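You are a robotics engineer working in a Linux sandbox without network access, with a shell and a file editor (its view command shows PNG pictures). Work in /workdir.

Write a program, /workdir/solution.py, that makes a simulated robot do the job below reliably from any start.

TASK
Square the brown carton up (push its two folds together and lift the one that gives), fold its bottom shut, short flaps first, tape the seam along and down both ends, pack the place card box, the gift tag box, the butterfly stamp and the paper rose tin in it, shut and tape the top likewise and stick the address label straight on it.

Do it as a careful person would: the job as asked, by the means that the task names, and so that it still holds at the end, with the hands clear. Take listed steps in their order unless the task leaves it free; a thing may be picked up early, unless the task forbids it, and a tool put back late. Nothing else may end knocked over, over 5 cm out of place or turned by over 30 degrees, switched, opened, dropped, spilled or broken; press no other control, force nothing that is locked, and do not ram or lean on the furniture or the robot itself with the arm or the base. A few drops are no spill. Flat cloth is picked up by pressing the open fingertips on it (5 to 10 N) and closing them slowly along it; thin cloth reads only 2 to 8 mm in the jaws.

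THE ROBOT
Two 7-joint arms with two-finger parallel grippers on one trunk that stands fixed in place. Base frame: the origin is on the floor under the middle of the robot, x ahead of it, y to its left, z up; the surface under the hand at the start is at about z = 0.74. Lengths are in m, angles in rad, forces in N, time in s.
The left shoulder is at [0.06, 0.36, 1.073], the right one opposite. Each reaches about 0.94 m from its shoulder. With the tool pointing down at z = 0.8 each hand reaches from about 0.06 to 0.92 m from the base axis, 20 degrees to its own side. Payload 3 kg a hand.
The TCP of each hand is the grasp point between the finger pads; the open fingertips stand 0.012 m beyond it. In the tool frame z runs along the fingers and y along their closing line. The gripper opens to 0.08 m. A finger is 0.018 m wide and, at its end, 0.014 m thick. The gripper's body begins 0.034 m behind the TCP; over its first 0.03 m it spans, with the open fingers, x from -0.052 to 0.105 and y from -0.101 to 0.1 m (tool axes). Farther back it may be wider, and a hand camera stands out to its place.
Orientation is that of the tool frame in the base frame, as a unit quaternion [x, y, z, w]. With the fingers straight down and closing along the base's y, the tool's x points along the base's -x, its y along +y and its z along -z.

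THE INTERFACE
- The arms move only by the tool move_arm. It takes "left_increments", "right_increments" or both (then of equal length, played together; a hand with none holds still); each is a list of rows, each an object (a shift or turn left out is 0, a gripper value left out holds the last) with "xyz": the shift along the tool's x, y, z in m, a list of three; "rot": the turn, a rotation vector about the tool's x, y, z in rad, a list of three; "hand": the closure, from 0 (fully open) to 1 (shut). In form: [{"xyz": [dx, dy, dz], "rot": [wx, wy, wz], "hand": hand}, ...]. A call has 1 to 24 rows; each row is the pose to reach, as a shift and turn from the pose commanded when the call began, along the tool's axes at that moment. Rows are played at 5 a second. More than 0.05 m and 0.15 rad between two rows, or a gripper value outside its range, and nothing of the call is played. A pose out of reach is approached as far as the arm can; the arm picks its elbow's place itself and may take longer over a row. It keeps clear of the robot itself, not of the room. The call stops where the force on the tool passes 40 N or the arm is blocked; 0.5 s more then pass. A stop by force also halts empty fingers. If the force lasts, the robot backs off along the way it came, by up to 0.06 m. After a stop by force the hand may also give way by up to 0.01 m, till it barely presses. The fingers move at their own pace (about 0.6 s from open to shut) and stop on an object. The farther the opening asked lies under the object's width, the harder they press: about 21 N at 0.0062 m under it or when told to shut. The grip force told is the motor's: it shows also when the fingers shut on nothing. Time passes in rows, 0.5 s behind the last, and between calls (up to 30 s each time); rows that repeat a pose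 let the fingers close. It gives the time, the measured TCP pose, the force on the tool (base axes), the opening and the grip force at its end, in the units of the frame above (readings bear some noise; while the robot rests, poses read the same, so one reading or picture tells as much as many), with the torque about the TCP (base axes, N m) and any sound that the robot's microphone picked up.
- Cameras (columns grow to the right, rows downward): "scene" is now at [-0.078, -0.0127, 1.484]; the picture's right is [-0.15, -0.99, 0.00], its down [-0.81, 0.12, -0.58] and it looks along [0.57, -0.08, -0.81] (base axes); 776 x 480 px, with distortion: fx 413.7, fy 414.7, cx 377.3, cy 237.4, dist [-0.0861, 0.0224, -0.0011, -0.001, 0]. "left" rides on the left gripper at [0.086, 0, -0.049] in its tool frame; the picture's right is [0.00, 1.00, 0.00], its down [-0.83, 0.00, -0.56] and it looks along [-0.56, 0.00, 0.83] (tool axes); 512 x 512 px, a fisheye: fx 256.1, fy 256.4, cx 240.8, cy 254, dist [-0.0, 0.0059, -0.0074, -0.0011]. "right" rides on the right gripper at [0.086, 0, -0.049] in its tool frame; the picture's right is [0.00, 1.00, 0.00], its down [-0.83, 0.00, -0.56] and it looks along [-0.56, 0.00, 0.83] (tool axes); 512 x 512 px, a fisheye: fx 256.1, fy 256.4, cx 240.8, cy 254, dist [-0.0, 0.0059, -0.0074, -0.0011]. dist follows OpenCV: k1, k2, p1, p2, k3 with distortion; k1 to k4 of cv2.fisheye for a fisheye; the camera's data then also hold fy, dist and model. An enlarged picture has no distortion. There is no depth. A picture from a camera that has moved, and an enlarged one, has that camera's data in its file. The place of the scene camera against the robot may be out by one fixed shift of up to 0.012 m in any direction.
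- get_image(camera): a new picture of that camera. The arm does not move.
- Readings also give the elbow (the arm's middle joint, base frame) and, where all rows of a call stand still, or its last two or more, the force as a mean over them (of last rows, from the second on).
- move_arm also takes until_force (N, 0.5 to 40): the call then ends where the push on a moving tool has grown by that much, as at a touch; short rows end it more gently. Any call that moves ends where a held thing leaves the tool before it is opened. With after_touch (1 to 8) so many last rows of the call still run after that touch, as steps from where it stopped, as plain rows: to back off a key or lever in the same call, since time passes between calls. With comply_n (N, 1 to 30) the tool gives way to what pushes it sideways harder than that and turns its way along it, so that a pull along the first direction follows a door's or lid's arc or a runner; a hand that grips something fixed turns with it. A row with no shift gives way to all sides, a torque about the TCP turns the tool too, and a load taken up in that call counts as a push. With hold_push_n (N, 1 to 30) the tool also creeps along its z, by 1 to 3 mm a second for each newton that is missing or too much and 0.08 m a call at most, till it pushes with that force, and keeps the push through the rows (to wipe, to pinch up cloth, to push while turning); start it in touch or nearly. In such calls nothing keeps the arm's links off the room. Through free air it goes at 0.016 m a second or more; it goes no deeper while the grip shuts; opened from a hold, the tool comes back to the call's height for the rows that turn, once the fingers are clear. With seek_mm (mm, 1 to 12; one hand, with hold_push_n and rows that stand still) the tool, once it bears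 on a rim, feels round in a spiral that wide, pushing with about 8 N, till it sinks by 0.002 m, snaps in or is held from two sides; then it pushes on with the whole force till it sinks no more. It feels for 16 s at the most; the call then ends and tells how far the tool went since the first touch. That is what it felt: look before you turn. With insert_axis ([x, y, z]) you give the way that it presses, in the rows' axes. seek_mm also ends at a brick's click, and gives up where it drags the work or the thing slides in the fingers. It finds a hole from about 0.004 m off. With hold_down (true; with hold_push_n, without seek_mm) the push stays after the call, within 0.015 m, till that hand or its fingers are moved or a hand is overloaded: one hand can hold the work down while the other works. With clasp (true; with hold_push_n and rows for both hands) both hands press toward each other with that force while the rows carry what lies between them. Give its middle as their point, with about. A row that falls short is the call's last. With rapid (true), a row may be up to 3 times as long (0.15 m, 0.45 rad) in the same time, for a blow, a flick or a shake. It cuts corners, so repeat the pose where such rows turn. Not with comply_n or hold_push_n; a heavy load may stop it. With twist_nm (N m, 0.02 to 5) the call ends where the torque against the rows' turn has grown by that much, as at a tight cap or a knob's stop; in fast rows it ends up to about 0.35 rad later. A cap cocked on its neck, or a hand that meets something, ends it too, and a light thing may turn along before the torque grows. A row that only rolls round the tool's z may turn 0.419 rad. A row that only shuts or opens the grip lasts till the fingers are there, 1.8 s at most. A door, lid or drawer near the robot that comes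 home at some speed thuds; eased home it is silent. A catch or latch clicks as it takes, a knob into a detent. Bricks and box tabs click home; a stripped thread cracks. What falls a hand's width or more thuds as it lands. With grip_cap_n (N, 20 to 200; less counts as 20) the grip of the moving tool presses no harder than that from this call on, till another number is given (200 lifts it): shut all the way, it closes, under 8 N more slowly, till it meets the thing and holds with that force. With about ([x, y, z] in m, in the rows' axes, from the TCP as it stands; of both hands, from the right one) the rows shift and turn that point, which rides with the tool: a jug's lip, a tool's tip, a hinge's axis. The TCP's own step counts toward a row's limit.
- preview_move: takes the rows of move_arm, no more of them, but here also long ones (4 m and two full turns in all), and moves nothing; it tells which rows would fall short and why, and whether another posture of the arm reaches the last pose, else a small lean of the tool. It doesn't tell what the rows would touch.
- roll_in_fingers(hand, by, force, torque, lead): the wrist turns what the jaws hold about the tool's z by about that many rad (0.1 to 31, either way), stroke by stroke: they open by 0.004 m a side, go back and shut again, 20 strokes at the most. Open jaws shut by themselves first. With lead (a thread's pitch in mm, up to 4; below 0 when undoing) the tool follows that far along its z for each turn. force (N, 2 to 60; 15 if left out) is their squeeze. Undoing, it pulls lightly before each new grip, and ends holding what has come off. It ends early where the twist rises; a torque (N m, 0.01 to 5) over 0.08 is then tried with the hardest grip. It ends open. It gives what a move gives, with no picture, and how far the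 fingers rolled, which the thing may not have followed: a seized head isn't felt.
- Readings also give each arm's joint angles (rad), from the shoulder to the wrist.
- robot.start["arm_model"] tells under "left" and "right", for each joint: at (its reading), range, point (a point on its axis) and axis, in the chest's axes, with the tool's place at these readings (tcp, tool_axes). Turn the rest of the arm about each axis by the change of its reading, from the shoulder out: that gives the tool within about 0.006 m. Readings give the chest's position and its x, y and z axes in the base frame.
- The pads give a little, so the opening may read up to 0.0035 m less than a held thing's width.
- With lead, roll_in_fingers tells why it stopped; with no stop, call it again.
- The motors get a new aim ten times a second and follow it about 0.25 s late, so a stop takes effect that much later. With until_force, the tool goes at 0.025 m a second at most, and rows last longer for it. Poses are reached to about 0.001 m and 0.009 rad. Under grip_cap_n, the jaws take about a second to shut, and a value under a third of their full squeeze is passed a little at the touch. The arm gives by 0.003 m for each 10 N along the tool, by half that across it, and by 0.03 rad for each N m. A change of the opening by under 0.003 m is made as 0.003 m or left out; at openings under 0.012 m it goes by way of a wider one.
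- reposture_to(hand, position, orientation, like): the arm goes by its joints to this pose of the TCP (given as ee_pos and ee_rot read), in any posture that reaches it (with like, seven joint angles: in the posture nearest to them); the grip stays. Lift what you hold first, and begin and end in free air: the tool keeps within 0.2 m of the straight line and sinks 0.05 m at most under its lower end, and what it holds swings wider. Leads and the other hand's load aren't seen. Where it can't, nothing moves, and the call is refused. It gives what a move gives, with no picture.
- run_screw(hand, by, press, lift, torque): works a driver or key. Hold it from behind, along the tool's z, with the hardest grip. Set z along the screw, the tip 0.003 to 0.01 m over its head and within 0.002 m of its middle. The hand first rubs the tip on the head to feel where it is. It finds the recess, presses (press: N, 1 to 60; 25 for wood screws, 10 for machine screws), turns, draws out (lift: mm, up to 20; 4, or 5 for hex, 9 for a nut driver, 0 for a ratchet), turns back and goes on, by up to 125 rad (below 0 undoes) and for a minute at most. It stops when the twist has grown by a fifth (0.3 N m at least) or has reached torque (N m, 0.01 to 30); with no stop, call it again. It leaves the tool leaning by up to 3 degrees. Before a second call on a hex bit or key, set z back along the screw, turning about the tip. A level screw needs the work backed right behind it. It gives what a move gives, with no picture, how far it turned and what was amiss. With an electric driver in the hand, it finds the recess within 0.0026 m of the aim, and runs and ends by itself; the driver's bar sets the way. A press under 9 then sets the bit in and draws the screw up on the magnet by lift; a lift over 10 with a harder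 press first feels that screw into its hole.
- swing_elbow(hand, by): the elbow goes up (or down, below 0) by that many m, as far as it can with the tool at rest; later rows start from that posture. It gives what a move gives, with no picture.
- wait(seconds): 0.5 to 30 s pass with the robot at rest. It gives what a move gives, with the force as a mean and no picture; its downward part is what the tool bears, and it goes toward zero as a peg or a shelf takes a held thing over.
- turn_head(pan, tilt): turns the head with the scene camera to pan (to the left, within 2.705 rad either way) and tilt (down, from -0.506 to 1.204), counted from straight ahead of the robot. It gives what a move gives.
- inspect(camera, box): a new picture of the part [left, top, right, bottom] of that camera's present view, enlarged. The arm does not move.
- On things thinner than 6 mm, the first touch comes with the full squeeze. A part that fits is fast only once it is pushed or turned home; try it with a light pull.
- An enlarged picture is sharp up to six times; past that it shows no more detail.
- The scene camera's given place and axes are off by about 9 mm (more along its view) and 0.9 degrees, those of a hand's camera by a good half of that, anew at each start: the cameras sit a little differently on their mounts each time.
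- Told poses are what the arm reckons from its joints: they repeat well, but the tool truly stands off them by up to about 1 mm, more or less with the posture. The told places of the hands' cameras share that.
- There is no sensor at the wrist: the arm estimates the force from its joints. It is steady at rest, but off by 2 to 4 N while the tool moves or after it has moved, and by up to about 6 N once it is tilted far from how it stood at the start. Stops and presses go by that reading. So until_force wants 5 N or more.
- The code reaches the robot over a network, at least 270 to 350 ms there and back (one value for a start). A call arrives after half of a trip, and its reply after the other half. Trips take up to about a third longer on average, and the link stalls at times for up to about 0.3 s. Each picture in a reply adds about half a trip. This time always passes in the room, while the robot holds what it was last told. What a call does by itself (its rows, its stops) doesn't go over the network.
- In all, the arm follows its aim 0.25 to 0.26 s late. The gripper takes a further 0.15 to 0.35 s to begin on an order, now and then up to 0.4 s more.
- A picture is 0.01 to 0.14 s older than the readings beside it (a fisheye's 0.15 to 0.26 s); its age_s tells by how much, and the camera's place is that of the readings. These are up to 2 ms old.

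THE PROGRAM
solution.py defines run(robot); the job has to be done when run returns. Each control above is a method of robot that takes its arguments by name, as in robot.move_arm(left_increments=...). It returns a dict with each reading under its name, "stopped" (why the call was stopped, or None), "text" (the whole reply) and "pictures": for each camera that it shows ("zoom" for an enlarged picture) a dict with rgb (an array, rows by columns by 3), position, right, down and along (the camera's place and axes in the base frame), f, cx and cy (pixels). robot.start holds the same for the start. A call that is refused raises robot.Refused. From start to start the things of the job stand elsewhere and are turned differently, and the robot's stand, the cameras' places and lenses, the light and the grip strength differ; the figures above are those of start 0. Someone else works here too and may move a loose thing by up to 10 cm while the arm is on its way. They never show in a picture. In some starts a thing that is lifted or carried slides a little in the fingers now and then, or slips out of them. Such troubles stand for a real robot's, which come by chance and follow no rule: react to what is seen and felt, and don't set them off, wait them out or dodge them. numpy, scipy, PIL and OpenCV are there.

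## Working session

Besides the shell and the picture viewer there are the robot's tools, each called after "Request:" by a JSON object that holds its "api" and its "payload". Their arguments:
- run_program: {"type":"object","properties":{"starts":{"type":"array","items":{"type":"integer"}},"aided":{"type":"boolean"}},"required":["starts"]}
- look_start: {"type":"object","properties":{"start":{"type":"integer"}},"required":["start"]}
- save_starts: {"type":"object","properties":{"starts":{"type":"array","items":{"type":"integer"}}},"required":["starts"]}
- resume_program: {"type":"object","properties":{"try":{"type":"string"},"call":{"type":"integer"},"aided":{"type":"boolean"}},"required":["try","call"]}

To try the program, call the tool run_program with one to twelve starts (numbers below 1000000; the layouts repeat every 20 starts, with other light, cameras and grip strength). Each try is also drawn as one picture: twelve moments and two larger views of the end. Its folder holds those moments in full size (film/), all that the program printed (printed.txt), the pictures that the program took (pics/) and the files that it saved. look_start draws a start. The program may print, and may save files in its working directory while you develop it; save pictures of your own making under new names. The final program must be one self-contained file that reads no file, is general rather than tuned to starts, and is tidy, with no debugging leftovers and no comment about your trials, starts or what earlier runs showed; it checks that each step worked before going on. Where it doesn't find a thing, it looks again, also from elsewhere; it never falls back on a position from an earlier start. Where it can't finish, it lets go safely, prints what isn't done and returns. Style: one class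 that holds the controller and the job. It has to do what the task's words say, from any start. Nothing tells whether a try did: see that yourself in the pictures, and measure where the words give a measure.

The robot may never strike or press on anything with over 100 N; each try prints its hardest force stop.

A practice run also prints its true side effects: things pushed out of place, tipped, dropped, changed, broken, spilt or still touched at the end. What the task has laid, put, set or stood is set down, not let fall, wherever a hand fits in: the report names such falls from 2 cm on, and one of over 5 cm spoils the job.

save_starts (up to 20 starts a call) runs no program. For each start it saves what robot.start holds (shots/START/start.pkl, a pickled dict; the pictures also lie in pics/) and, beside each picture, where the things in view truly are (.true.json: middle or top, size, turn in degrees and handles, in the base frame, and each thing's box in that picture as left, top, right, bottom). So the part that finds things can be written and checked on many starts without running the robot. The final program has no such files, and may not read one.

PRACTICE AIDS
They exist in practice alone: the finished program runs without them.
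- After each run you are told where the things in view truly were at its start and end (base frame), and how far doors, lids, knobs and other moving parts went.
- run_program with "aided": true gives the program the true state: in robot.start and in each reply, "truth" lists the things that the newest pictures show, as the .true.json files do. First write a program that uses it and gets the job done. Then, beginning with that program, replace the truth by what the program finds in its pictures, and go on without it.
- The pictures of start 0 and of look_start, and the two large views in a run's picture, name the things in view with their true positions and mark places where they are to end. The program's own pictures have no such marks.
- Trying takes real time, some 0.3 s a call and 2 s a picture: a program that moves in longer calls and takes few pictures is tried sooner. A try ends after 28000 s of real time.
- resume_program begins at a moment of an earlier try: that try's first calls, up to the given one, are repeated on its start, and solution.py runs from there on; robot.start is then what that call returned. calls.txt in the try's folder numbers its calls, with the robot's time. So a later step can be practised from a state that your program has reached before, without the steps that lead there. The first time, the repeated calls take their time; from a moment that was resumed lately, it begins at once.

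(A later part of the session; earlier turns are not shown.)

```bash
cd /workdir; cat src/20_see.py src/22_find.py
```

```text
    # ------------------------------------------------------------------ seeing

    @staticmethod
    def project(picture, points):
        """Columns and rows at which points of the base frame show."""
        rays = points - picture['position']
        x, y, z = (rays @ picture[axis] for axis in AXES)
        k = picture.get('dist')
        if picture.get('model') == 'fisheye':
            r = np.hypot(x, y) + 1e-9
            t = np.arctan2(r, z)
            t2 = t * t
            gain = t * (1 + t2 * (k[0] + t2 * (k[1] + t2 * (k[2] + t2 * k[3])))) / r
            x, y = x * gain, y * gain
        else:
            x, y = x / np.maximum(z, 1e-3), y / np.maximum(z, 1e-3)
            if k is not None:
                r2 = np.minimum(x * x + y * y, 2.0)
                gain = 1 + r2 * (k[0] + r2 * (k[1] + r2 * k[4]))
                x, y = (x * gain + 2 * k[2] * x * y + k[3] * (r2 + 2 * x * x),
                        y * gain + k[2] * (r2 + 2 * y * y) + 2 * k[3] * x * y)
        return np.array([picture['cx'] + picture['f'] * x, picture['cy'] + picture.get('fy', picture['f']) * y])

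    def sample(self, picture, image, points):
        columns, rows = self.project(picture, points)
        return map_coordinates(image, [rows, columns], order=1, mode='nearest')

    def white_of(self, picture):
        """The colour that the table has in this picture."""
        grid = np.array([[x, y, TABLE] for x in np.arange(0.35, 0.85, 0.01) for y in np.arange(-0.7, 0.7, 0.01)])
        columns, rows = np.round(self.project(picture, grid)).astype(int)
        height, width = picture['rgb'].shape[:2]
        seen = (columns >= 0) & (columns < width) & (rows >= 0) & (rows < height)
        pixels = picture['rgb'][rows[seen], columns[seen]].astype(np.float32)
        pixels = pixels[(pixels.max(1) < 252) & (pixels.min(1) > 0.72 * pixels.max(1))]
        return np.median(pixels[pixels.sum(1) >= np.median(pixels.sum(1))], axis=0)

    @staticmethod
    def layer(picture, colour):
        """An image that rises by about 1 across the border of a patch of that colour."""
        rgb = cv2.GaussianBlur(picture['rgb'].astype(np.float32), (0, 0), 0.7) / picture['white']
        value = rgb.mean(2)
        if colour in ('light', 'dark'):
            light = np.log(value + 0.25) / 0.6
            return cv2.morphologyEx(light, cv2.MORPH_CLOSE, np.ones((5, 5))) if colour == 'light' else -light
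        hue, saturation = HUES[colour]
        red, green, blue = np.moveaxis(rgb, 2, 0)
        chroma = (red - (green + blue) / 2 + 0.866j * (green - blue)) * np.exp(-1j * np.radians(hue)) / (value + 0.1)
        return np.clip((chroma.real - 1.6 * np.abs(chroma.imag)) / saturation, 0, 1)

    def fit(self, picture, look, place, span, step=0.008):
        """Moves an outline within span of a place, in ever finer steps, to where it borders its colour best.

        Returns that place and the share of the outline that the picture bears out."""
        colour, outline = look
        image, rim = self.layer(picture, colour), self.places.get('table edge')
        place, span = np.array(place, float), np.array(span, float)
        radius = np.hypot(outline[:, 0], outline[:, 1]).max()
        pixel = np.linalg.norm(place[:3] + outline[:, :3].mean(0) - picture['position']) / picture['f']
        slack = max(min(step, 0.005), pixel)

        def scores(places, depth):
            spin = np.exp(1j * np.radians(places[:, 3:]))
            points = (outline[:, 0] + 1j * outline[:, 1]) * spin + places[:, :1] + 1j * places[:, 1:2]
            normals = (outline[:, 3] + 1j * outline[:, 4]) * spin
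            facing = ((complex(*picture['position'][:2]) - points) / normals).real > 0
            points = np.dstack([points.real, points.imag, outline[:, 2] - facing * outline[:, 6] + places[:, 2:3]])
            normals = depth * np.dstack([normals.real, normals.imag, outline[:, 5] + 0 * normals.real])
            rise = self.sample(picture, image, points - normals) - self.sample(picture, image, points + normals)
            if colour == 'brown' and rim is not None:  # the table's front is brown as well
                rise *= (points + normals - rim[:3]) @ heading(rim[3]) > 0.002
            return np.clip(rise, -1, 1).mean(1)

        while step > 0.0002:
            steps = np.array([step, step, step, np.degrees(step / radius)])
            axes = [np.arange(-n, n + 1) * s for n, s in zip(np.ceil(span / steps - 1e-6), steps)]
            places = place + np.stack(np.meshgrid(*axes), -1).reshape(-1, 4)
            batches = np.array_split(places, len(places) // 4000 + 1)
            depths = {max(0.8 * step, pixel), max(0.8 * step, slack)}
            place = places[np.argmax(np.concatenate([sum(scores(batch, depth) for depth in depths) for batch in batches]))]
            span, step = np.where(span > 0, 1.5 * steps, 0), step / 2
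        return place, scores(place[None], max(0.003, 2 * pixel))[0]

    def look(self, camera, near=None):
        """A picture with its camera's place put right; the scene camera's is enlarged if a place is given."""
        if near is None:
            picture = dict(self.call('get_image', camera=camera)['pictures'][camera])
        else:
            columns, rows = self.project(self.scene, near[:3] + 0.1 * Z)
            height, width = self.scene['rgb'].shape[:2]
            left, top = int(np.clip(columns - 150, 0, width - 300)), int(np.clip(rows - 110, 0, height - 220))
            picture = dict(self.call('inspect', camera=camera, box=[left, top, left + 300, top + 220])['pictures']['zoom'])
        shift, spin = self.mounts[camera]
        picture['position'] = picture['position'] + (self.pose(camera)[1].apply(shift) if camera in SIDE else shift)
        picture.update({axis: spin.apply(picture[axis]) for axis in AXES})
        if camera not in self.whites:
            self.whites[camera] = self.white_of(picture)
        picture['white'] = self.whites[camera]
        if camera == 'scene' and near is None:
            self.scene = picture
        return picture

    def silhouette(self, picture, corners):
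        """The outline that the carton shows in a picture if it has these corners."""
        place, rows = self.places['carton'], []
        eye = turn(Z, -place[3]).apply(picture['position'] - place[:3])
        ring = corners[cv2.convexHull(np.float32(self.project(picture, spot(place, corners)).T), returnPoints=False).ravel()]
        for start, end in zip(ring, np.roll(ring, -1, axis=0)):
            normal = unit(np.cross(end - start, start - eye))
            normal *= np.sign(normal @ (start - corners.mean(0)))
            count = int(np.linalg.norm(end - start) / 0.012)
            rows += [[*point, *normal, 0] for point in np.linspace(start, end, count + 2)[1:-1]]
        return 'brown', np.array(rows)

    def see(self, name, picture, reach=0.12, shown=1.0):
        """Finds a thing near where it was, else within reach of there. Tells whether it shows.

        shown is the share of it that is expected to be in view."""
        turned, least = SEARCH[name]
        looks = [self.silhouette(picture, shape) for shape in self.shapes] if name == 'carton' else [LOOKS[name]]

        def near(place):
            return max((self.fit(picture, look, place, (0.015, 0.015, 0, min(turned, 8)), 0.005) for look in looks),
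                       key=lambda fitted: fitted[1])

        place, score = near(self.places[name])
        if score < 0.65 or apart(place, self.places[name]) > 0.014:
            look = looks[len(looks) // 2]
            step = 0.005 + 0.045 * np.hypot(look[1][:, 0], look[1][:, 1]).max()
            other, better = near(self.fit(picture, look, self.places[name], (reach, reach, 0, turned), step)[0])
            if better > score + 0.03:
                place, score = other, better
        if score >= least * shown:
            self.places[name] = place
        return score >= least * shown

    def view(self, hand, name):
        """The step from which a hand's camera looks down on a thing."""
        middle = spot(self.places[name], LOOKS[name][1][:, :3].mean(0) if name in LOOKS else (0, 0, 0))
        return {hand: (np.array([max(middle[0] + 0.03, 0.42), middle[1], 0.94 if name in LOOKS else 1.1]), DOWN)}

    def find(self, name):
        """Finds a thing with the scene camera, and failing that with the hands drawn aside or from above."""
        if self.see(name, self.look('scene', self.places[name])):
            return self.places[name]
        self.rest()
        if not self.see(name, self.look('scene'), 0.2):
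            hand = 'left' if self.places[name][1] > 0.05 else 'right'
            self.move(shifted(self.view(hand, name), 0.12 * Z))
            shows = self.see(name, self.look(hand), 0.2)
            self.rest()
            if not shows:
                raise RuntimeError(f'the {name} is not to be seen')
        return self.places[name]

    def calibrate_hand(self, hand, earlier):
        """Finds how a hand's camera sits on its mount from the open fingers' pads, which stay dark in two pictures."""
        picture, (point, attitude) = self.look(hand), self.pose(hand)
        picture['rgb'] = np.maximum(picture['rgb'], earlier['rgb'])
        picture.update({axis: attitude.inv().apply(picture[axis]) for axis in AXES},
                       position=attitude.inv().apply(picture['position'] - point))
        place, score = self.fit(picture, LOOKS['finger pads'], np.zeros(4), (0.014, 0.011, 0.014, 0), 0.001)
        if score < 0.6:
            raise RuntimeError(f'the {hand} finger pads do not show')
        self.mounts[hand] = (self.mounts[hand][0] - place[:3], Rotation.identity())

    def calibrate_scene(self, names):
        """Shifts and turns the scene camera until it shows these things where the hands' cameras found them."""
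        picture, true, shown = self.look('scene'), [], []
        for name in names:
            place, score = self.fit(picture, LOOKS[name], self.places[name], (0.04, 0.04, 0, 3), 0.005)
            if score >= SEARCH[name][1]:
                points = LOOKS[name][1][::4, :3] if name not in GOODS else [(0, 0, GOODS[name][2])] * 3
                true.append(spot(self.places[name], points))
                shown.append(self.project(picture, spot(place, points)))

        def misses(mount):
            moved = {**picture, **{axis: Rotation.from_rotvec(mount[3:]).apply(picture[axis]) for axis in AXES},
                     'position': picture['position'] + mount[:3]}
            return np.append(self.project(moved, np.vstack(true)) - np.hstack(shown), mount / 0.012)

        mount = least_squares(misses, np.zeros(6), x_scale=0.01, loss='soft_l1').x
        self.mounts['scene'] = (mount[:3], Rotation.from_rotvec(mount[3:]))

    def sweep(self):
        """Finds all things in one picture of the scene, each where it belongs beside the flat carton."""
        picture, missing = self.look('scene'), []
        self.places['flat carton'] = np.array([0.5, 0.1, TABLE, 0])
        for name, beside, offset, reach in (
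                ('flat carton', 'flat carton', (0, 0, 0), 0.3), ('gun', 'flat carton', (-0.05, -0.38, 0), 0.2),
                ('feeder', 'flat carton', (0, -0.56, 0), 0.22), ('board', 'flat carton', (0.07, 0.33, 0), 0.2),
                ('leaflet', 'flat carton', (0.24, -0.05, 0), 0.16), ('table edge', 'flat carton', (-0.17, 0, 0), 0.1),
                *((name, 'board', (0, 0, 0.006), 0.2) for name in GOODS)):
            self.places[name] = np.append(self.places[beside][:3] + offset, 0)
            if not self.see(name, picture, reach):
                missing.append(name)
        self.places['label'] = max((self.fit(picture, LOOKS['label'], self.places['feeder'] + (0, 0, 0, quarter),
                                             (0.02, 0.02, 0, 12), 0.005) for quarter in (-90, 0, 90)),
                                   key=lambda found: found[1])[0]
        return missing

    def survey(self):
        """Finds all things from afar, measures them from close by and calibrates the cameras."""
        self.call('turn_head', pan=0.0, tilt=0.95)
        self.rest()
        missing = self.sweep()
        for name in missing:
            self.find(name)
        earlier = {hand: self.look(hand) for hand in SIDE}
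        views = {**self.view('left', 'board'), **self.view('right', 'gun')}
        self.move({hand: (np.append(point[:2], 1.08), DOWN) for hand, (point, _) in views.items()}, views, gap=0.08)
        measured = []
        for hand, names in (('left', ('board', *GOODS)), ('right', ('gun', 'label'))):
            self.calibrate_hand(hand, earlier[hand])
            picture = self.look(hand)
            measured += [name for name in names if self.see(name, picture, 0.12)]
        self.move(shifted(views, 0.1 * Z), self.view('right', 'flat carton'))
        if self.see('flat carton', self.look('right')):
            measured.append('flat carton')
        self.rest()
        self.calibrate_scene(measured)
        picture = self.look('scene')
        for name in set(self.places) - set(measured):
            self.see(name, picture, 0.04)
        self.places['feeder'] = self.places['label']
```

```bash
cd /workdir; cat src/25_room.py src/30_poses.py src/40_carton.py
```

```text
    # ------------------------------------------------------------------ finding room

    @staticmethod
    def swept(steps):
        """The balls that the hands fill in these steps."""
        return np.vstack([np.c_[point + attitude.apply(HAND[:, :3]), HAND[:, 3]]
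                          for step in steps for point, attitude in step.values()])

    @staticmethod
    def beads(outline):
        return np.c_[outline[:, :3], np.zeros(len(outline))]

    def around_carton(self):
        return [name for name in BULK if name in self.places and name not in ('flat carton', 'carton', 'site', 'table edge')]

    def room(self, balls, places, names):
        """How far balls of a thing's frame stay from the named things (0.03 at most, below 0 where they overlap)."""
        least = np.full(len(places), 0.03)
        for name in names:
            there = self.places[name]
            origins = (places[:, 0] - there[0] + 1j * (places[:, 1] - there[1])) * np.exp(-1j * np.radians(there[3]))
            spins = np.exp(1j * np.radians(places[:, 3] - there[3]))
            for x0, x1, y0, y1, height in BULK[name]:
                over = np.maximum(TABLE + balls[:, 2] - there[2] - height, 0)
                low = over - balls[:, 3] < 0.03
                if low.any():
                    points = origins[:, None] + spins[:, None] * (balls[low, 0] + 1j * balls[low, 1])
                    beside = np.abs(points - np.clip(points.real, x0, x1) - 1j * np.clip(points.imag, y0, y1))
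                    inside = np.min([points.real - x0, x1 - points.real, points.imag - y0, y1 - points.imag], axis=0)
                    away = np.hypot(beside, over[low]) - np.maximum(inside, 0) * (over[low] == 0)
                    least = np.minimum(least, (away - balls[low, 3]).min(1))
        return least

    def room_to_slide(self, outline, start, places, names):
        """The room that an outline has at each of the places, and on its straight way there."""
        return np.min([self.room(self.beads(outline), start + share * (places - start), names) + leeway
                       for share, leeway in ((0.33, 0.008), (0.67, 0.008), (1, 0.002))], axis=0)

    @staticmethod
    def grid(place, x, y, yaw):
        """All places that lie off a place by one of the offsets each in x, y and yaw."""
        return place + np.stack(np.meshgrid(x, y, 0, yaw), -1).reshape(-1, 4)

    # ------------------------------------------------------------------ steps, in the frame of the thing worked on

    @staticmethod
    def inward(hand, point, tilt, roll=0):
        """The fingertips' edge at a point, the fingers tilted from straight down toward the other hand."""
        side = SIDE[hand]
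        return bring(TIP_EDGE, point, turn(Y, roll) * turn(X, -side * tilt) * frame(-Z, -side * Y))

    def on_flat(self, height):
        """Both hands on top of the flat carton."""
        return {'left': self.inward('left', (0, 0.09, height - 0.0045), 0),
                'right': self.inward('right', (0, -0.225, height), 0)}

    def at_folds(self, angle, squeeze, right_tilt=8, left_angle=0, left_tilt=8, shift=0):
        """The fingertips in the two folds, the right one raised by an angle round the crease between them."""
        crease = np.array([0, shift - 0.11, 0.0037])
        return {'left': self.inward('left', crease + turn(X, left_angle).apply(Y) * (0.22 - squeeze), left_tilt),
                'right': self.inward('right', crease - turn(X, -angle).apply(Y) * (0.15 - squeeze), right_tilt)}

    def raising(self):
        return [self.at_folds(*row) for row in (
            (1.8, -0.009), (1.8, 0.009), (6, 0.009), (12, 0.007), (20, 0.004), (30, 0.002),
            (40, 0.0015, 20, 3, 30, -0.01), (52, 0.0015, 19, 6, 48, -0.025), (65, 0.0015, 12, 8, 58, -0.04),
            (78, 0.002, 6, 9, 63, -0.05), (92, 0.0035, 0, 9, 65, -0.05))]

    def overbending(self):
        bending = [(angle, np.interp(angle, (106, 127), (0.0035, 0.002)), -3) for angle in (99, 106, 113, 120, 127, 133)]
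        easing = [(angle, (angle - 100) * 4e-5, 0) for angle in (125, 115, 105, 95, 84)]
        return [{'right': self.at_folds(*row, shift=-0.05)['right']} for row in bending + easing]

    def clasp(self, hold, angle, gap, lift=0.0):
        """Both hands at the end walls of a carton that has rolled by an angle and is lifted off the table."""
        (x0, x1, z0, z1), (x, z), roll = hold
        spin = turn(Y, angle)
        height = lift - spin.apply([(a, 0, b) for a in (x0, x1) for b in (z0, z1)])[:, 2].min()
        point = spin.apply((x, 0, z)) + height * Z
        return {hand: self.inward(hand, point + side * (END + gap) * Y, 83, roll + angle) for hand, side in SIDE.items()}

    @staticmethod
    def at_short_flaps(hinge, angle, radius, tilt, face=1):
        """The inner finger of each open hand on the outer (1) or inner (-1) face of a short flap."""
        step = {}
        for hand, side in SIDE.items():
            attitude = turn(X, -side * tilt) * DOWN
            along, normal = turn(X, side * angle).apply([Z, side * face * Y])
            rim = min((TIP - side * y * Y for y in (0.04, 0.054)), key=lambda part: attitude.apply(part) @ normal)
            middle = TIP - side * 0.047 * Y
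            lead = 0.003 + attitude.apply(middle - rim) @ normal
            step[hand] = bring(middle, (0, side * 0.11, hinge) + radius * along + lead * normal, attitude)
        return step

    @staticmethod
    def at_long_flaps(hinge, angle, radius, tilt, face=1):
        """The left hand on the far long flap and the right hand on the near one."""
        step = {}
        for hand, side in SIDE.items():
            along, normal = turn(Y, -side * angle).apply([Z, side * face * X])
            lead = 0.003 + 0.0088 * abs(np.cos(np.radians(angle + tilt)))
            step[hand] = bring(TIP, (side * 0.076, 0, hinge + 0.004) + radius * along + lead * normal,
                               turn(Y, side * tilt) * DOWN)
        return step

    @staticmethod
    def beside_long_flaps(hinge, spread):
        """The fingers just outside the edges of the long flaps, which lean out by an angle."""
        reach = 0.101 + 0.076 * np.sin(np.radians(spread))
        return {hand: bring(TIP, (side * reach, 0, hinge + 0.043), turn(Y, side * (15 - spread / 3)) * DOWN)
                for hand, side in SIDE.items()}

    @staticmethod
    def at_corners(diagonal, height, gap):
        """Two opposite corners of the carton, each between the half-open fingers of a hand."""
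        step = {}
        for hand, side in SIDE.items():
            corner, out = side * np.array([diagonal * FLANK, END, 0]), side * unit((diagonal, 1, 0))
            step[hand] = bring(TIP, corner + (gap - 0.0162) * out + height * Z, frame(-Z, out))
        return step

    @staticmethod
    def on_seam(top):
        return {'left': bring(0 * TIP, (0, 0.07, top), turn(X, -25) * frame(-Z, Y))}

    @staticmethod
    def at_gun(tilt, point):
        """The right hand on the gun's handle, its camera toward the nose."""
        return {'right': (np.array(point, float), turn(Y, -tilt) * frame(-Z, X))}

    @staticmethod
    def on_handle():
        """The right hand upright on the top of the gun's handle, where it passes over the label feeder."""
        return {'right': (np.array([0.035, 0, 0.047]), DOWN)}

    @staticmethod
    def at_goods(name):
        """The left hand across a thing, pitched so that its camera stays above the carton's wall."""
        pitch, along, _, _ = STOWAGE[name]
        return {'left': (np.array([along, 0, GOODS[name][2] - 0.003]), turn(Y, -pitch) * frame(-Z, X))}

    @staticmethod
    def at_label(along, height):
        """The right hand's fingertips over the label's middle line, slanting so that they close across its faces."""
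        return {'right': bring(TIP, (along, 0, FEEDER + height), turn(Y, 55) * frame(X, -Y))}

    def with_roller(self, along, height, lean):
        """The right hand with the gun's roller over the seam, at a distance right of the middle."""
        gun = turn(X, lean) * Rotation.from_matrix(np.c_[-Z, Y, X])
        point, attitude = self.at_gun(*GUN_HELD)['right']
        return {'right': ((0, -along, height) + gun.apply(point - self.roller), gun * attitude)}

    # ------------------------------------------------------------------ squaring up and turning over

    def play(self, place, *steps, **options):
        return self.move(*(placed(place, step) for step in steps), **options)

    def hover(self, place, step, height, gap, like=None, onward=()):
        """Comes down from the height at which the hands travel to some way above a step.

        With a posture to aim for, it first makes sure that the arms can take the step and the onward ones."""
        goal = placed(place, shifted(step, height * Z))
        above = {hand: (np.append(point[:2], max(point[2], 1.05)), attitude) for hand, (point, attitude) in goal.items()}
        if like:
            self.rise(goal, 1.05)
            for hand in goal:
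                self.prepare(hand, above[hand], like, [goal, placed(place, step), *onward])
        self.move(*[self.lifted(goal, 1.05)] * 2, above, above, goal, gap=gap)

    def approach(self, name, step, height, gap, like=None, onward=()):
        """Hovers over a thing and looks whether it is still there; if not, finds it anew and comes again."""
        for _ in range(4):
            place = self.places[name]
            self.hover(place, step, height, gap, like, onward)
            if self.see(name, self.look('scene', place), shown=0.5) and apart(self.places[name], place) < 0.014:
                self.places[name] = place
                return place
            self.rest()
            self.find(name)
        raise RuntimeError(f'the {name} does not stay in one place')

    def squaring_place(self, tolerance):
        """Where the hands have most room and reach to square the carton up: its own place, if that nearly does."""
        place, things = self.places['flat carton'], self.around_carton()
        places = self.grid(place, np.arange(-10, 11) * 0.01, np.arange(-16, 17) * 0.005, np.arange(-9, 10) * 5)
        hands = self.swept(self.raising() + [shifted(self.clasp(STAND_UP, 0, 0.02), y * Y) for y in (-0.055, -0.085)])
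        room = np.min([self.room(hands, places, things),
                       self.room_to_slide(block(*BULK['flat carton'][0][:4], 0, count=10), place, places, things),
                       self.room(self.beads(block(-0.07, 0.07, -0.26, 0.11, 0, count=3)), places, ['table edge'])], axis=0)
        strain = np.maximum(np.abs(places[:, 3] - 4) - 14, 0) / 500 + np.maximum(np.abs(places[:, 0] - 0.51) - 0.09, 0) / 4
        way = apart(places, place)
        merit = np.minimum(room, 0.013) - strain - 0.03 * way
        return place if merit[way.argmin()] > merit.max() - tolerance else places[merit.argmax()]

    def slide_flat(self, tolerance):
        """Slides the flat carton to where it is best squared up."""
        for _ in range(3):
            place, goal = self.places['flat carton'], self.squaring_place(tolerance)
            if apart(goal, place) == 0:
                return
            there = self.approach('flat carton', self.on_flat(0.0125), 0.07, 0, ELBOW_UP, [placed(goal, self.on_flat(0.0085))])
            if apart(there, place) == 0:
                self.play(place, self.on_flat(0.017), pace=0.02)
                self.play(place, self.on_flat(0.0085), pace=0.003)
                self.play(goal, self.on_flat(0.0085), pace=0.005)
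                self.shift(SIDE, 0.02 * Z, pace=0.01)
                self.rest()
                self.places['flat carton'], tolerance = goal, 0.008
                self.find('flat carton')

    def squeeze(self, place):
        """How hard the two hands press toward each other."""
        return (self.force('left') - self.force('right')) @ heading(place[3] + 90) / 2

    def open_folds(self):
        """Pushes the folds together and lifts the right one. It gives only if the push is level with its crease."""
        for attempt, offset in enumerate((0, 0.001, 0, -0.001, 0.002, 0)):
            self.slide_flat(0.008 if attempt else 0.003)
            steps = [{**step, **shifted({'right': step['right']}, offset * Z)} for step in self.raising()[:6]]
            place = self.places['flat carton']
            onward = [placed(place, step) for step in self.raising() + self.overbending()]
            if apart(self.approach('flat carton', steps[0], 0.07, 0.048, ELBOW_UP, onward), place) > 0:
                continue
            self.play(place, shifted(steps[0], 0.015 * Z), pace=0.03)
            self.play(place, steps[0], pace=0.004)
            free = self.squeeze(place)
            self.play(place, steps[1], pace=0.005)
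            self.play(place, *steps[2:], pace=0.005)
            if 2.5 < self.squeeze(place) - free < 13:
                return place
            if self.squeeze(place) - free > 13:
                self.play(place, *steps[4::-1], pace=0.005)
            self.rest()
            self.find('flat carton')
        raise RuntimeError('neither fold gives')

    def square_up(self):
        """Opens the flat carton and bends its walls on past upright, as the card springs back."""
        if self.cramp(self.places['gun'][None]) > 0.01:
            self.slide_gun(lambda: self.gun_stand('flat carton'))
        place, steps = self.open_folds(), self.raising()
        self.play(place, *steps[6:], pace=0.01)
        left = {'left': steps[-1]['left']}
        self.play(place, shifted(left, (0, 0.02, 0.002)), pace=0.004)
        self.play(place, shifted(left, (0, 0.04, 0.04)), shifted(left, (0, 0.1, 0.2)))
        self.play(place, *self.overbending()[:6], pace=0.01)
        self.play(place, *self.overbending()[6:], pace=0.01)
        self.shift(['right'], 0.02 * Z, pace=0.006)
        self.shift(['right'], 0.1 * Z - 0.05 * Y)
        del self.places['flat carton']
        self.leave(np.append(spot(place, (0, -0.08, 0)), place[3]), lying(BOTTOM_UP, 87, 83, 79, 75), 0)

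    def leave(self, place, shapes, doubt=0.014):
        """Takes the hands away and looks whether the carton has the place and one of the shapes that it should."""
        self.rest()
        self.places['carton'], self.shapes = place, shapes
        if apart(self.find('carton'), place) < doubt:
            self.places['carton'] = place

    def station(self, mid, *steps):
        """The place with the most room to fold and tape the carton at, and to take these steps too."""
        top = mid + LID
        turning = [placed(np.array([0, 0, 0, yaw]), self.at_corners(diagonal, top - 0.025, 0.02))
                   for diagonal, yaws in ((1, (0, 50, 100)), (-1, (-80, -40, 0))) for yaw in yaws]
        folding = [self.beside_long_flaps(mid + HINGE, SPREAD if mid == UPRIGHT else 0)]
        taping = [self.with_roller(0.113, top, 50), self.with_roller(0.13, top - 0.055, 80)]
        places = self.grid(np.array([0, 0, TABLE, -15]), np.arange(0.4, 0.585, 0.005), np.arange(-0.07, 0.24, 0.005), 0)
        things = self.around_carton()
        room = np.min([self.room(self.swept(turning + folding + list(steps)), places, things),
                       self.room(self.swept(taping), places, set(things) - {'gun'}),
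                       self.room(self.beads(disc(0, 0, 0.137, 0, count=48)), places, things),
                       self.room(self.beads(disc(0, 0, 0.118, 0)), places, ['table edge'])], axis=0)
        return places[np.argmax(np.minimum(room, 0.02) - 0.05 * np.linalg.norm(places[:, :2] - (0.51, 0.05), axis=1))]

    def roll_over(self, hold, goal, shapes):
        """Clasps the carton by its end walls, rolls it by a quarter turn away from the robot and sets it down."""
        def rolling(start):
            return [placed(start + (goal - start) * angle / 90, self.clasp(hold, angle, -0.0035, 0.025))
                    for angle in range(0, 91, 6)]

        leaving = [placed(goal, self.clasp(hold, 90, gap, lift)) for gap, lift in ((0.015, 0), (0.02, 0.06), (0.05, 0.2))]
        place = self.approach('carton', self.clasp(hold, 0, 0.03), 0.06, 0.04, CLASPING, rolling(self.places['carton']) + leaving)
        self.play(place, self.clasp(hold, 0, 0.02), pace=0.012)
        free = self.squeeze(place)
        self.play(place, self.clasp(hold, 0, -0.0035), pace=0.004)
        if self.squeeze(place) - free < 2.5:
            raise RuntimeError('the carton is not between the hands')
        self.move(rolling(place)[0], pace=0.008)
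        self.move(*rolling(place)[1:])
        self.play(goal, self.clasp(hold, 90, -0.0035), pace=0.004)
        for step, pace in zip(leaving, (0.005, 0.03, 0.045)):
            self.move(step, pace=pace)
        self.leave(goal, shapes)

    def stand_up(self):
        gun = self.places['gun']
        self.places['gun'] = self.gun_stand()
        self.places['site'] = self.station(BOTTOM_UP, self.clasp(STAND_UP, 90, 0.015), self.clasp(LAY_DOWN, 0, 0.015))
        self.places['gun'] = gun
        self.roll_over(STAND_UP, self.places['site'], standing(BOTTOM_UP, 0))

    def turn_over(self):
        """Lays the carton on its side and then stands it on its taped bottom."""
        places = self.grid(self.places['carton'], np.arange(-8, 13) * 0.01, np.arange(-8, 9) * 0.01, np.arange(-2, 7) * 5)
        hands = self.swept([self.clasp(LAY_DOWN, 90, 0.015), self.clasp(SET_UPRIGHT, 0, 0.015)])
        room = np.min([self.room(hands, places, self.around_carton()),
                       self.room(self.beads(block(-0.127, 0.053, -END, END, 0)), places, self.around_carton()),
                       self.room(self.beads(block(-0.06, 0.053, -END, END, 0)), places, ['table edge'])], axis=0)
        strain = np.linalg.norm((places - (0.55, 0.05, TABLE, -5)) * (1, 0.5, 0, 0.003), axis=1)
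        self.roll_over(LAY_DOWN, places[np.argmax(np.minimum(room, 0.02) - 0.06 * strain)], lying(LID, 87.5, 90))
        self.places['site'] = self.station(UPRIGHT, self.clasp(SET_UPRIGHT, 90, 0.015))
        self.roll_over(SET_UPRIGHT, self.places['site'], standing(UPRIGHT, 0))

    def turn_round(self, mid):
        """Turns the shut carton end for end, in two goes, between fingers that stand round two opposite corners."""
        station, height = self.places['site'], mid + LID - 0.025
        for diagonal, yaw, onward in ((1, 100, -80), (-1, 0, 0)):
            place = self.approach('carton', self.at_corners(diagonal, height, 0.014), 0.06, 0.05)
            goal = station + (0, 0, 0, yaw)
            self.play(place, self.at_corners(diagonal, height, 0.014), pace=0.02)
            self.play(place, self.at_corners(diagonal, height, 0.0005), pace=0.004)
            self.move(*(placed(place + (goal - place) * k / 20, self.at_corners(diagonal, height, 0.0005))
                        for k in range(1, 21)))
            self.play(goal, self.at_corners(diagonal, height, 0.014), pace=0.004)
            self.play(goal, self.at_corners(diagonal, height + 0.06, 0.014), pace=0.02)
            self.leave(station + (0, 0, 0, onward), self.shapes, 0)

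    # ------------------------------------------------------------------ the flaps

    def fold_short_flaps(self, hinge, most):
        """Bends the short flaps right down to the end walls, from where they spring back to about level."""
        start = self.at_short_flaps(hinge, -14, 0.055, 30)
        place = self.approach('carton', start, 0.09, 0.08)
        self.play(place, start, pace=0.03)
        for angles in ((0, 30, 60, 90, 110, 125, 140), (150, 160, 168, most, most), (160, 140, 120, 100, 80)):
            self.play(place, *(self.at_short_flaps(hinge, angle, np.interp(angle, (0, 90), (0.055, 0.038)),
                                                   np.clip(165 - angle, -3, 30)) for angle in angles), pace=0.007)
        self.play(place, shifted(self.at_short_flaps(hinge, 0, 0.055, 30), 0.1 * Z))
        return place

    def fold_long_flaps(self, place, hinge, spread):
        """Folds the long flaps down from how far they lean out. Returns False if they catch on the short ones."""
        def fold(*angles, **options):
            return self.play(place, *(self.at_long_flaps(hinge, angle, np.interp(angle, (0, 90), (0.052, 0.037)),
                                                         min(15 + 0.3 * angle, 30)) for angle in angles), pace=0.006, **options)

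        start = self.beside_long_flaps(hinge, spread)
        self.hover(place, start, 0.06, 0.032)
        self.play(place, start, pace=0.02)
        free = fold(0, 15, 30, 45, until_force=18)
        if free:
            fold(60, 75, 90, 100)
            self.play(place, self.at_long_flaps(hinge, 30, 0.06, 24), pace=0.01)
        self.play(place, shifted(self.at_long_flaps(hinge, -10, 0.06, 15), 0.05 * Z))
        return free

    def fold_flaps(self, mid, spread):
        for most in (175, 180, 184):
            place = self.fold_short_flaps(mid + HINGE, most)
            if self.fold_long_flaps(place, mid + HINGE, spread):
                return self.leave(place, standing(mid, 42))
        raise RuntimeError('the long flaps catch on the short ones')

    def spread_flaps(self):
        """Bends the long top flaps outward, so that a hand fits in between."""
        hinge = UPRIGHT + HINGE
        start = self.at_long_flaps(hinge, 14, 0.06, 30, -1)
        place = self.approach('carton', start, 0.08, 0.032)
        self.play(place, start, pace=0.02)
        self.play(place, *(self.at_long_flaps(hinge, angle, 0.06, 30 + angle / 4, -1) for angle in range(0, -91, -15)),
                  pace=0.007)
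        self.play(place, *(self.at_long_flaps(hinge, angle, 0.06, 10, -1) for angle in (-65, -40, -15)), pace=0.01)
        self.leave(place, standing(UPRIGHT, -SPREAD))
```

```bash
cd /workdir; cat src/50_tape.py src/60_pack.py src/70_label.py src/90_run.py; cat tools/build.py
```

```text
    # ------------------------------------------------------------------ the tape

    def grasp(self, name, step, width, like=None, onward=()):
        """Takes a step onto a thing and grips it. Gives up if the hand's camera shows it elsewhere than it was."""
        (hand, (_, attitude)), = step.items()
        place, opening = self.places[name], min(width + 0.022, 0.08)
        before = shifted(step, attitude.apply(-0.04 * Z))
        self.hover(place, step, 0.09, opening, like, onward)
        if not self.see(name, self.look(hand)):
            self.rest()
            self.find(name)
            return False
        if apart(self.places[name], place) > 0.012:
            return False
        place = self.places[name]
        self.play(place, before)
        if (self.play(place, step, pace=0.005, until_force=14)
                and self.see(name, self.look(hand), shown=0.7) and apart(self.places[name], place) < 0.008):
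            self.places[name] = place
            self.grip(hand, 0)
            if abs(self.gap(hand) - width) < 0.006:
                return True
            self.grip(hand, opening)
        self.play(place, before, pace=0.01)
        return False

    @staticmethod
    def cramp(places):
        """By how much the right wrist is too near its shoulder, with the hand on the gun at each of these places."""
        wrists = places[:, 0] + 1j * places[:, 1] - 0.06 * np.exp(1j * np.radians(places[:, 3]))
        return np.maximum(0.29 - np.abs(wrists - complex(SHOULDER[0], -SHOULDER[1])), 0)

    def gun_stand(self, *others, home=None):
        """The nearest place for the gun at which the hand has room on its handle, or else the one nearest to home."""
        gun, things = self.places['gun'], {*self.around_carton(), *others} - {'gun'}
        places = self.grid(gun, np.arange(-26, 27) * 0.005, np.arange(-16, 17) * 0.005, np.arange(-2, 3) * 6)
        outline = np.vstack([block(*part[:4], 0, count=3) for part in BULK['gun']])
        hand = self.swept([self.at_gun(*GUN_HELD) if home is None else self.on_handle()])
        room = np.min([self.room_to_slide(outline, gun, places, things), self.room(hand, places, things),
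                       self.room(self.beads(disc(0, 0, 0.02, 0)), places, ['table edge'])], axis=0)
        way = apart(places, gun)
        merit = np.minimum(room, 0.012) - (0.05 * way + self.cramp(places) / 4 if home is None else apart(places, home) / 5)
        return gun if merit[way.argmin()] > merit.max() - 0.004 else places[merit.argmax()]

    def slide_gun(self, choose):
        """Slides the gun over the table to the place that choose gives, unless it is there."""
        for _ in range(6):
            goal, step = choose(), self.on_handle()
            if apart(goal, self.places['gun']) == 0:
                return
            if self.grasp('gun', step, HANDLE, AT_REST, [placed(goal, step)]):
                if self.gun_home is None:
                    self.gun_home = self.places['gun']
                self.play(goal, step, pace=0.006)
                self.grip('right', 2 * HANDLE)
                self.shift(['right'], 0.06 * Z)
                self.places['gun'] = goal
                return
        raise RuntimeError('the gun could not be moved')

    def take_gun(self, onward):
        step = self.at_gun(*GUN_HELD)
        for _ in range(6):
            self.slide_gun(lambda: self.gun_stand('site', 'carton'))
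            lifted = placed(self.places['gun'], shifted(step, 0.27 * Z))
            if self.grasp('gun', step, HANDLE, AT_GUN, [lifted, *onward]):
                self.held['right'] = 'gun'
                self.shift(['right'], 0.04 * Z, pace=0.008)
                return self.rise(['right'], 1.05)
        raise RuntimeError('the gun could not be gripped')

    def put_gun_down(self):
        place, step = self.places['gun'], self.at_gun(*GUN_HELD)
        self.hover(place, step, 0.04, None)
        self.play(place, shifted(step, 0.008 * Z), pace=0.008)
        self.play(place, shifted(step, -0.002 * Z), pace=0.002)
        self.grip('right', 2 * HANDLE)
        del self.held['right']
        self.shift(['right'], self.aim['right'][1].apply(-0.06 * Z), pace=0.02)

    def stroke(self, place, top):
        """Rolls tape from the middle of the seam to its right end and on down the end wall."""
        def roll(*rows, **options):
            self.play(place, *(self.with_roller(along, top + height, lean) for along, height, lean in rows), **options)

        roll((0.15, 0.08, 45), (-0.012, 0.04, 30))
        roll((-0.012, 0.017, 30), pace=0.006)
        level = 0.017 - self.press('right', -Z, 7.5, 0.025)
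        roll((0.04, level, 35), pace=0.01)
        roll((0.08, level, 43), pace=0.01)
        roll((0.111, level, 50), pace=0.01)
        roll((0.119, level + 0.001, 65), (0.125, level, 80), (0.129, level - 0.004, 80), (0.129, level - 0.011, 80), pace=0.004)
        wall = 0.129 - self.press('right', heading(place[3] + 90), 6, 0.022)
        roll((wall, level - 0.035, 80), pace=0.005)
        roll((wall, level - 0.06, 80), pace=0.005)
        roll((wall + 0.01, level - 0.06, 80), pace=0.005)
        roll((0.24, 0.01, 70))

    def tape_half(self, mid):
        top = mid + LID
        self.take_gun([placed(self.places['carton'], self.with_roller(along, top + height, lean)) for along, height, lean in (
            (0.15, 0.08, 45), (-0.012, 0.04, 30), (-0.012, 0, 30), (0.111, 0, 50), (0.125, 0, 80), (0.118, -0.06, 80), (0.24, 0.01, 70))])
        place = self.approach('carton', self.on_seam(top), 0.11, 0.08)
        self.play(place, self.on_seam(top + 0.06), pace=0.012)
        self.play(place, self.on_seam(top + 0.008), pace=0.005, gap=0.06)
        self.shapes = standing(mid, 90)
        self.see('carton', self.look('scene', place), 0.03, shown=0.5)
        self.stroke(self.places['carton'], top)
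        self.put_gun_down()
        self.play(place, self.on_seam(top + 0.07), pace=0.01)
        self.rest(['left'])
        self.bare_spots(top)
        self.leave(self.places['carton'], self.shapes, 0)

    def bare_spots(self, top):
        self.hover(self.places['carton'], {'right': (np.array([0, -0.15, top]), frame(-Z, -Y))}, 0.1, 0.08)
        self.see('carton', self.look('right'), 0.03)

    def tape(self, mid):
        """The arm can roll tape toward the right only, so the carton is turned for the second half of the seam."""
        self.tape_half(mid)
        self.turn_round(mid)
        self.tape_half(mid)
        if mid == UPRIGHT and self.gun_home is not None and apart(self.places['gun'], self.gun_home) > 0.03:
            self.slide_gun(lambda: self.gun_stand('carton', home=self.gun_home))

    # ------------------------------------------------------------------ the goods

    def best_grasp(self, name, place):
        """Of the ways round in which a thing can be gripped, the one that is in reach and turns the wrist least."""
        length, width, _ = GOODS[name]
        options = []
        for yaw in range(0, 360, 180 if length > width else 90 if SEARCH[name][0] else 15):
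            step, azimuth = placed(np.array([0, 0, 0, yaw]), self.at_goods(name)), (place[3] + yaw) % 360
            point, attitude = placed(place, step)['left']
            stretch = np.linalg.norm(point - attitude.apply(0.207 * Z) - SHOULDER)
            options.append((abs(azimuth - 165) + 200 * (azimuth > 256) + 4000 * max(stretch - 0.76, 0), yaw, step))
        return min(options)[2]

    def pack(self, name):
        width, (_, _, x, z) = GOODS[name][1], STOWAGE[name]
        if not any(self.grasp(name, self.best_grasp(name, self.places[name]), width) for _ in range(6)):
            raise RuntimeError(f'the {name} could not be gripped')
        self.held['left'] = name
        self.shift(['left'], 0.04 * Z, pace=0.01)
        stowed = placed(np.array([x, 0, z, 180]), self.at_goods(name))
        carton = self.approach('carton', stowed, 0.2 - z, None)
        self.play(carton, shifted(stowed, 0.012 * Z), pace=0.015)
        self.play(carton, shifted(stowed, -0.002 * Z), pace=0.002, until_force=6)
        self.grip('left', width + 0.012)
        del self.held['left'], self.places[name]
        self.shift(['left'], 0.03 * Z, pace=0.01)
        self.rise(['left'], 1.05)

    # ------------------------------------------------------------------ the label

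    def peel_label(self):
        """Slips a finger under the label's overhanging end, pinches it and draws it off the feeder."""
        for _ in range(4):
            place = self.places['label']
            self.hover(place, self.at_label(-0.072, -0.004), 0.05, 0.032, AT_LABEL)
            if not self.see('label', self.look('right')):
                self.rest()
                self.find('label')
            elif apart(self.places['label'], place) < 0.012:
                place = self.places['label']
                self.play(place, self.at_label(-0.072, -0.004), self.at_label(-0.036, -0.004), pace=0.01)
                self.play(place, self.at_label(-0.038, 0.012), pace=0.003, gap=0.012)
                self.grip('right', 0)
                self.play(place, self.at_label(-0.058, 0.027), self.at_label(-0.08, 0.07), pace=0.005)
                self.held['right'] = 'label'
                return
        raise RuntimeError('the label could not be peeled off')

    def label_goal(self):
        """Where the label belongs: along the seam in the middle of the front flap, by now the far one."""
        carton = self.places['carton']
        return np.append(spot(carton, (0.038, 0, UPRIGHT + LID - FEEDER)), carton[3] + 90)

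    def lay_label(self):
        """Sets the label's free end on the carton, lowers the rest and draws the lower finger out from under it."""
        arc = [self.at_label(0.052 - 0.0855 * np.cos(angle), 0.013 + 0.0855 * np.sin(angle))
               for angle in np.radians((55, 40, 25, 12, 4))]
        self.find('carton')
        goal = self.label_goal()
        self.hover(goal, arc[0], 0.02, None)
        self.play(goal, *arc, pace=0.005)
        self.shift(['right'], self.aim['right'][1].apply(-0.005 * Y), gap=0.01, pace=0.002, dwell=2)
        self.shift(['right'], -0.03 * heading(goal[3]), pace=0.002)
        del self.held['right']
        self.shift(['right'], 0.05 * Z - 0.02 * heading(goal[3]), pace=0.02)

    def smooth_label(self):
        """Presses the label on, spot by spot."""
        def over(along, height):
            return {'right': bring(TIP, (along, 0, FEEDER + height), frame(-Z, Y))}

        goal = self.label_goal()
        self.hover(goal, over(0, 0), 0.03, 0.02)
        self.play(goal, over(0.014, 0.003), pace=0.01)
        level = 0.003 - self.press('right', -Z, 9, 0.015)
        for along in (0.014, 0.043, -0.014, -0.043):
            self.play(goal, over(along, 0.004), *[over(along, level)] * 3, over(along, 0.004), pace=0.003)
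        self.rest()

    def stick_label(self):
        self.peel_label()
        self.lay_label()
        self.smooth_label()
    # ------------------------------------------------------------------ the job

    def steps(self):
        return [('find the things', self.survey),
                ('square the carton up', self.square_up),
                ('stand it bottom up', self.stand_up),
                ('fold the bottom shut', lambda: self.fold_flaps(BOTTOM_UP, 0)),
                ('tape the bottom', lambda: self.tape(BOTTOM_UP)),
                ('turn the carton over', self.turn_over),
                ('spread the top flaps', self.spread_flaps),
                *((f'pack the {name}', lambda name=name: self.pack(name)) for name in GOODS),
                ('fold the top shut', lambda: self.fold_flaps(UPRIGHT, SPREAD)),
                ('tape the top', lambda: self.tape(UPRIGHT)),
                ('stick the label on', self.stick_label)]


def run(robot):
    CartonPacker(robot).run()
"""build.py final | build.py FIRST LAST [-v names] [-r run] [-x extra.py]"""
import sys,glob,base64,pickle,zlib
src=''.join(open(f).read() for f in sorted(glob.glob('/workdir/src/*.py'))); a=sys.argv[1:]
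if a[0]!='final':
    opt=lambda k: a[a.index(k)+1] if k in a else None
    first,last=int(a[0]),int(a[1]); saved=None
    if opt('-r'):
        d=glob.glob('/workdir/runs/%s*'%opt('-r'))[0]; f=glob.glob(d+'/**/state_%s.pkl'%(opt('-s') or first),recursive=True)[0]; st=pickle.load(open(f,'rb'))
        import numpy as np
        if st[0].get('scene'): st[0]['scene']['rgb']=np.zeros((*st[0]['scene']['rgb'].shape[:2],0),np.uint8)
        saved=base64.b64encode(pickle.dumps(st)).decode(); print('resume',d.split('/')[-1],'call',st[1])
    src+='\nFIRST,LAST,VERBOSE,SAVED=%r\n'%((first,last,(opt('-v') or '').split(','),saved),)+open('/workdir/dev/harness.py').read()
    src+=open(opt('-x')).read() if opt('-x') else '\ndef EXTRA(s): pass\n'
open('/workdir/solution.py','w').write(src); compile(src,'solution.py','exec')
```

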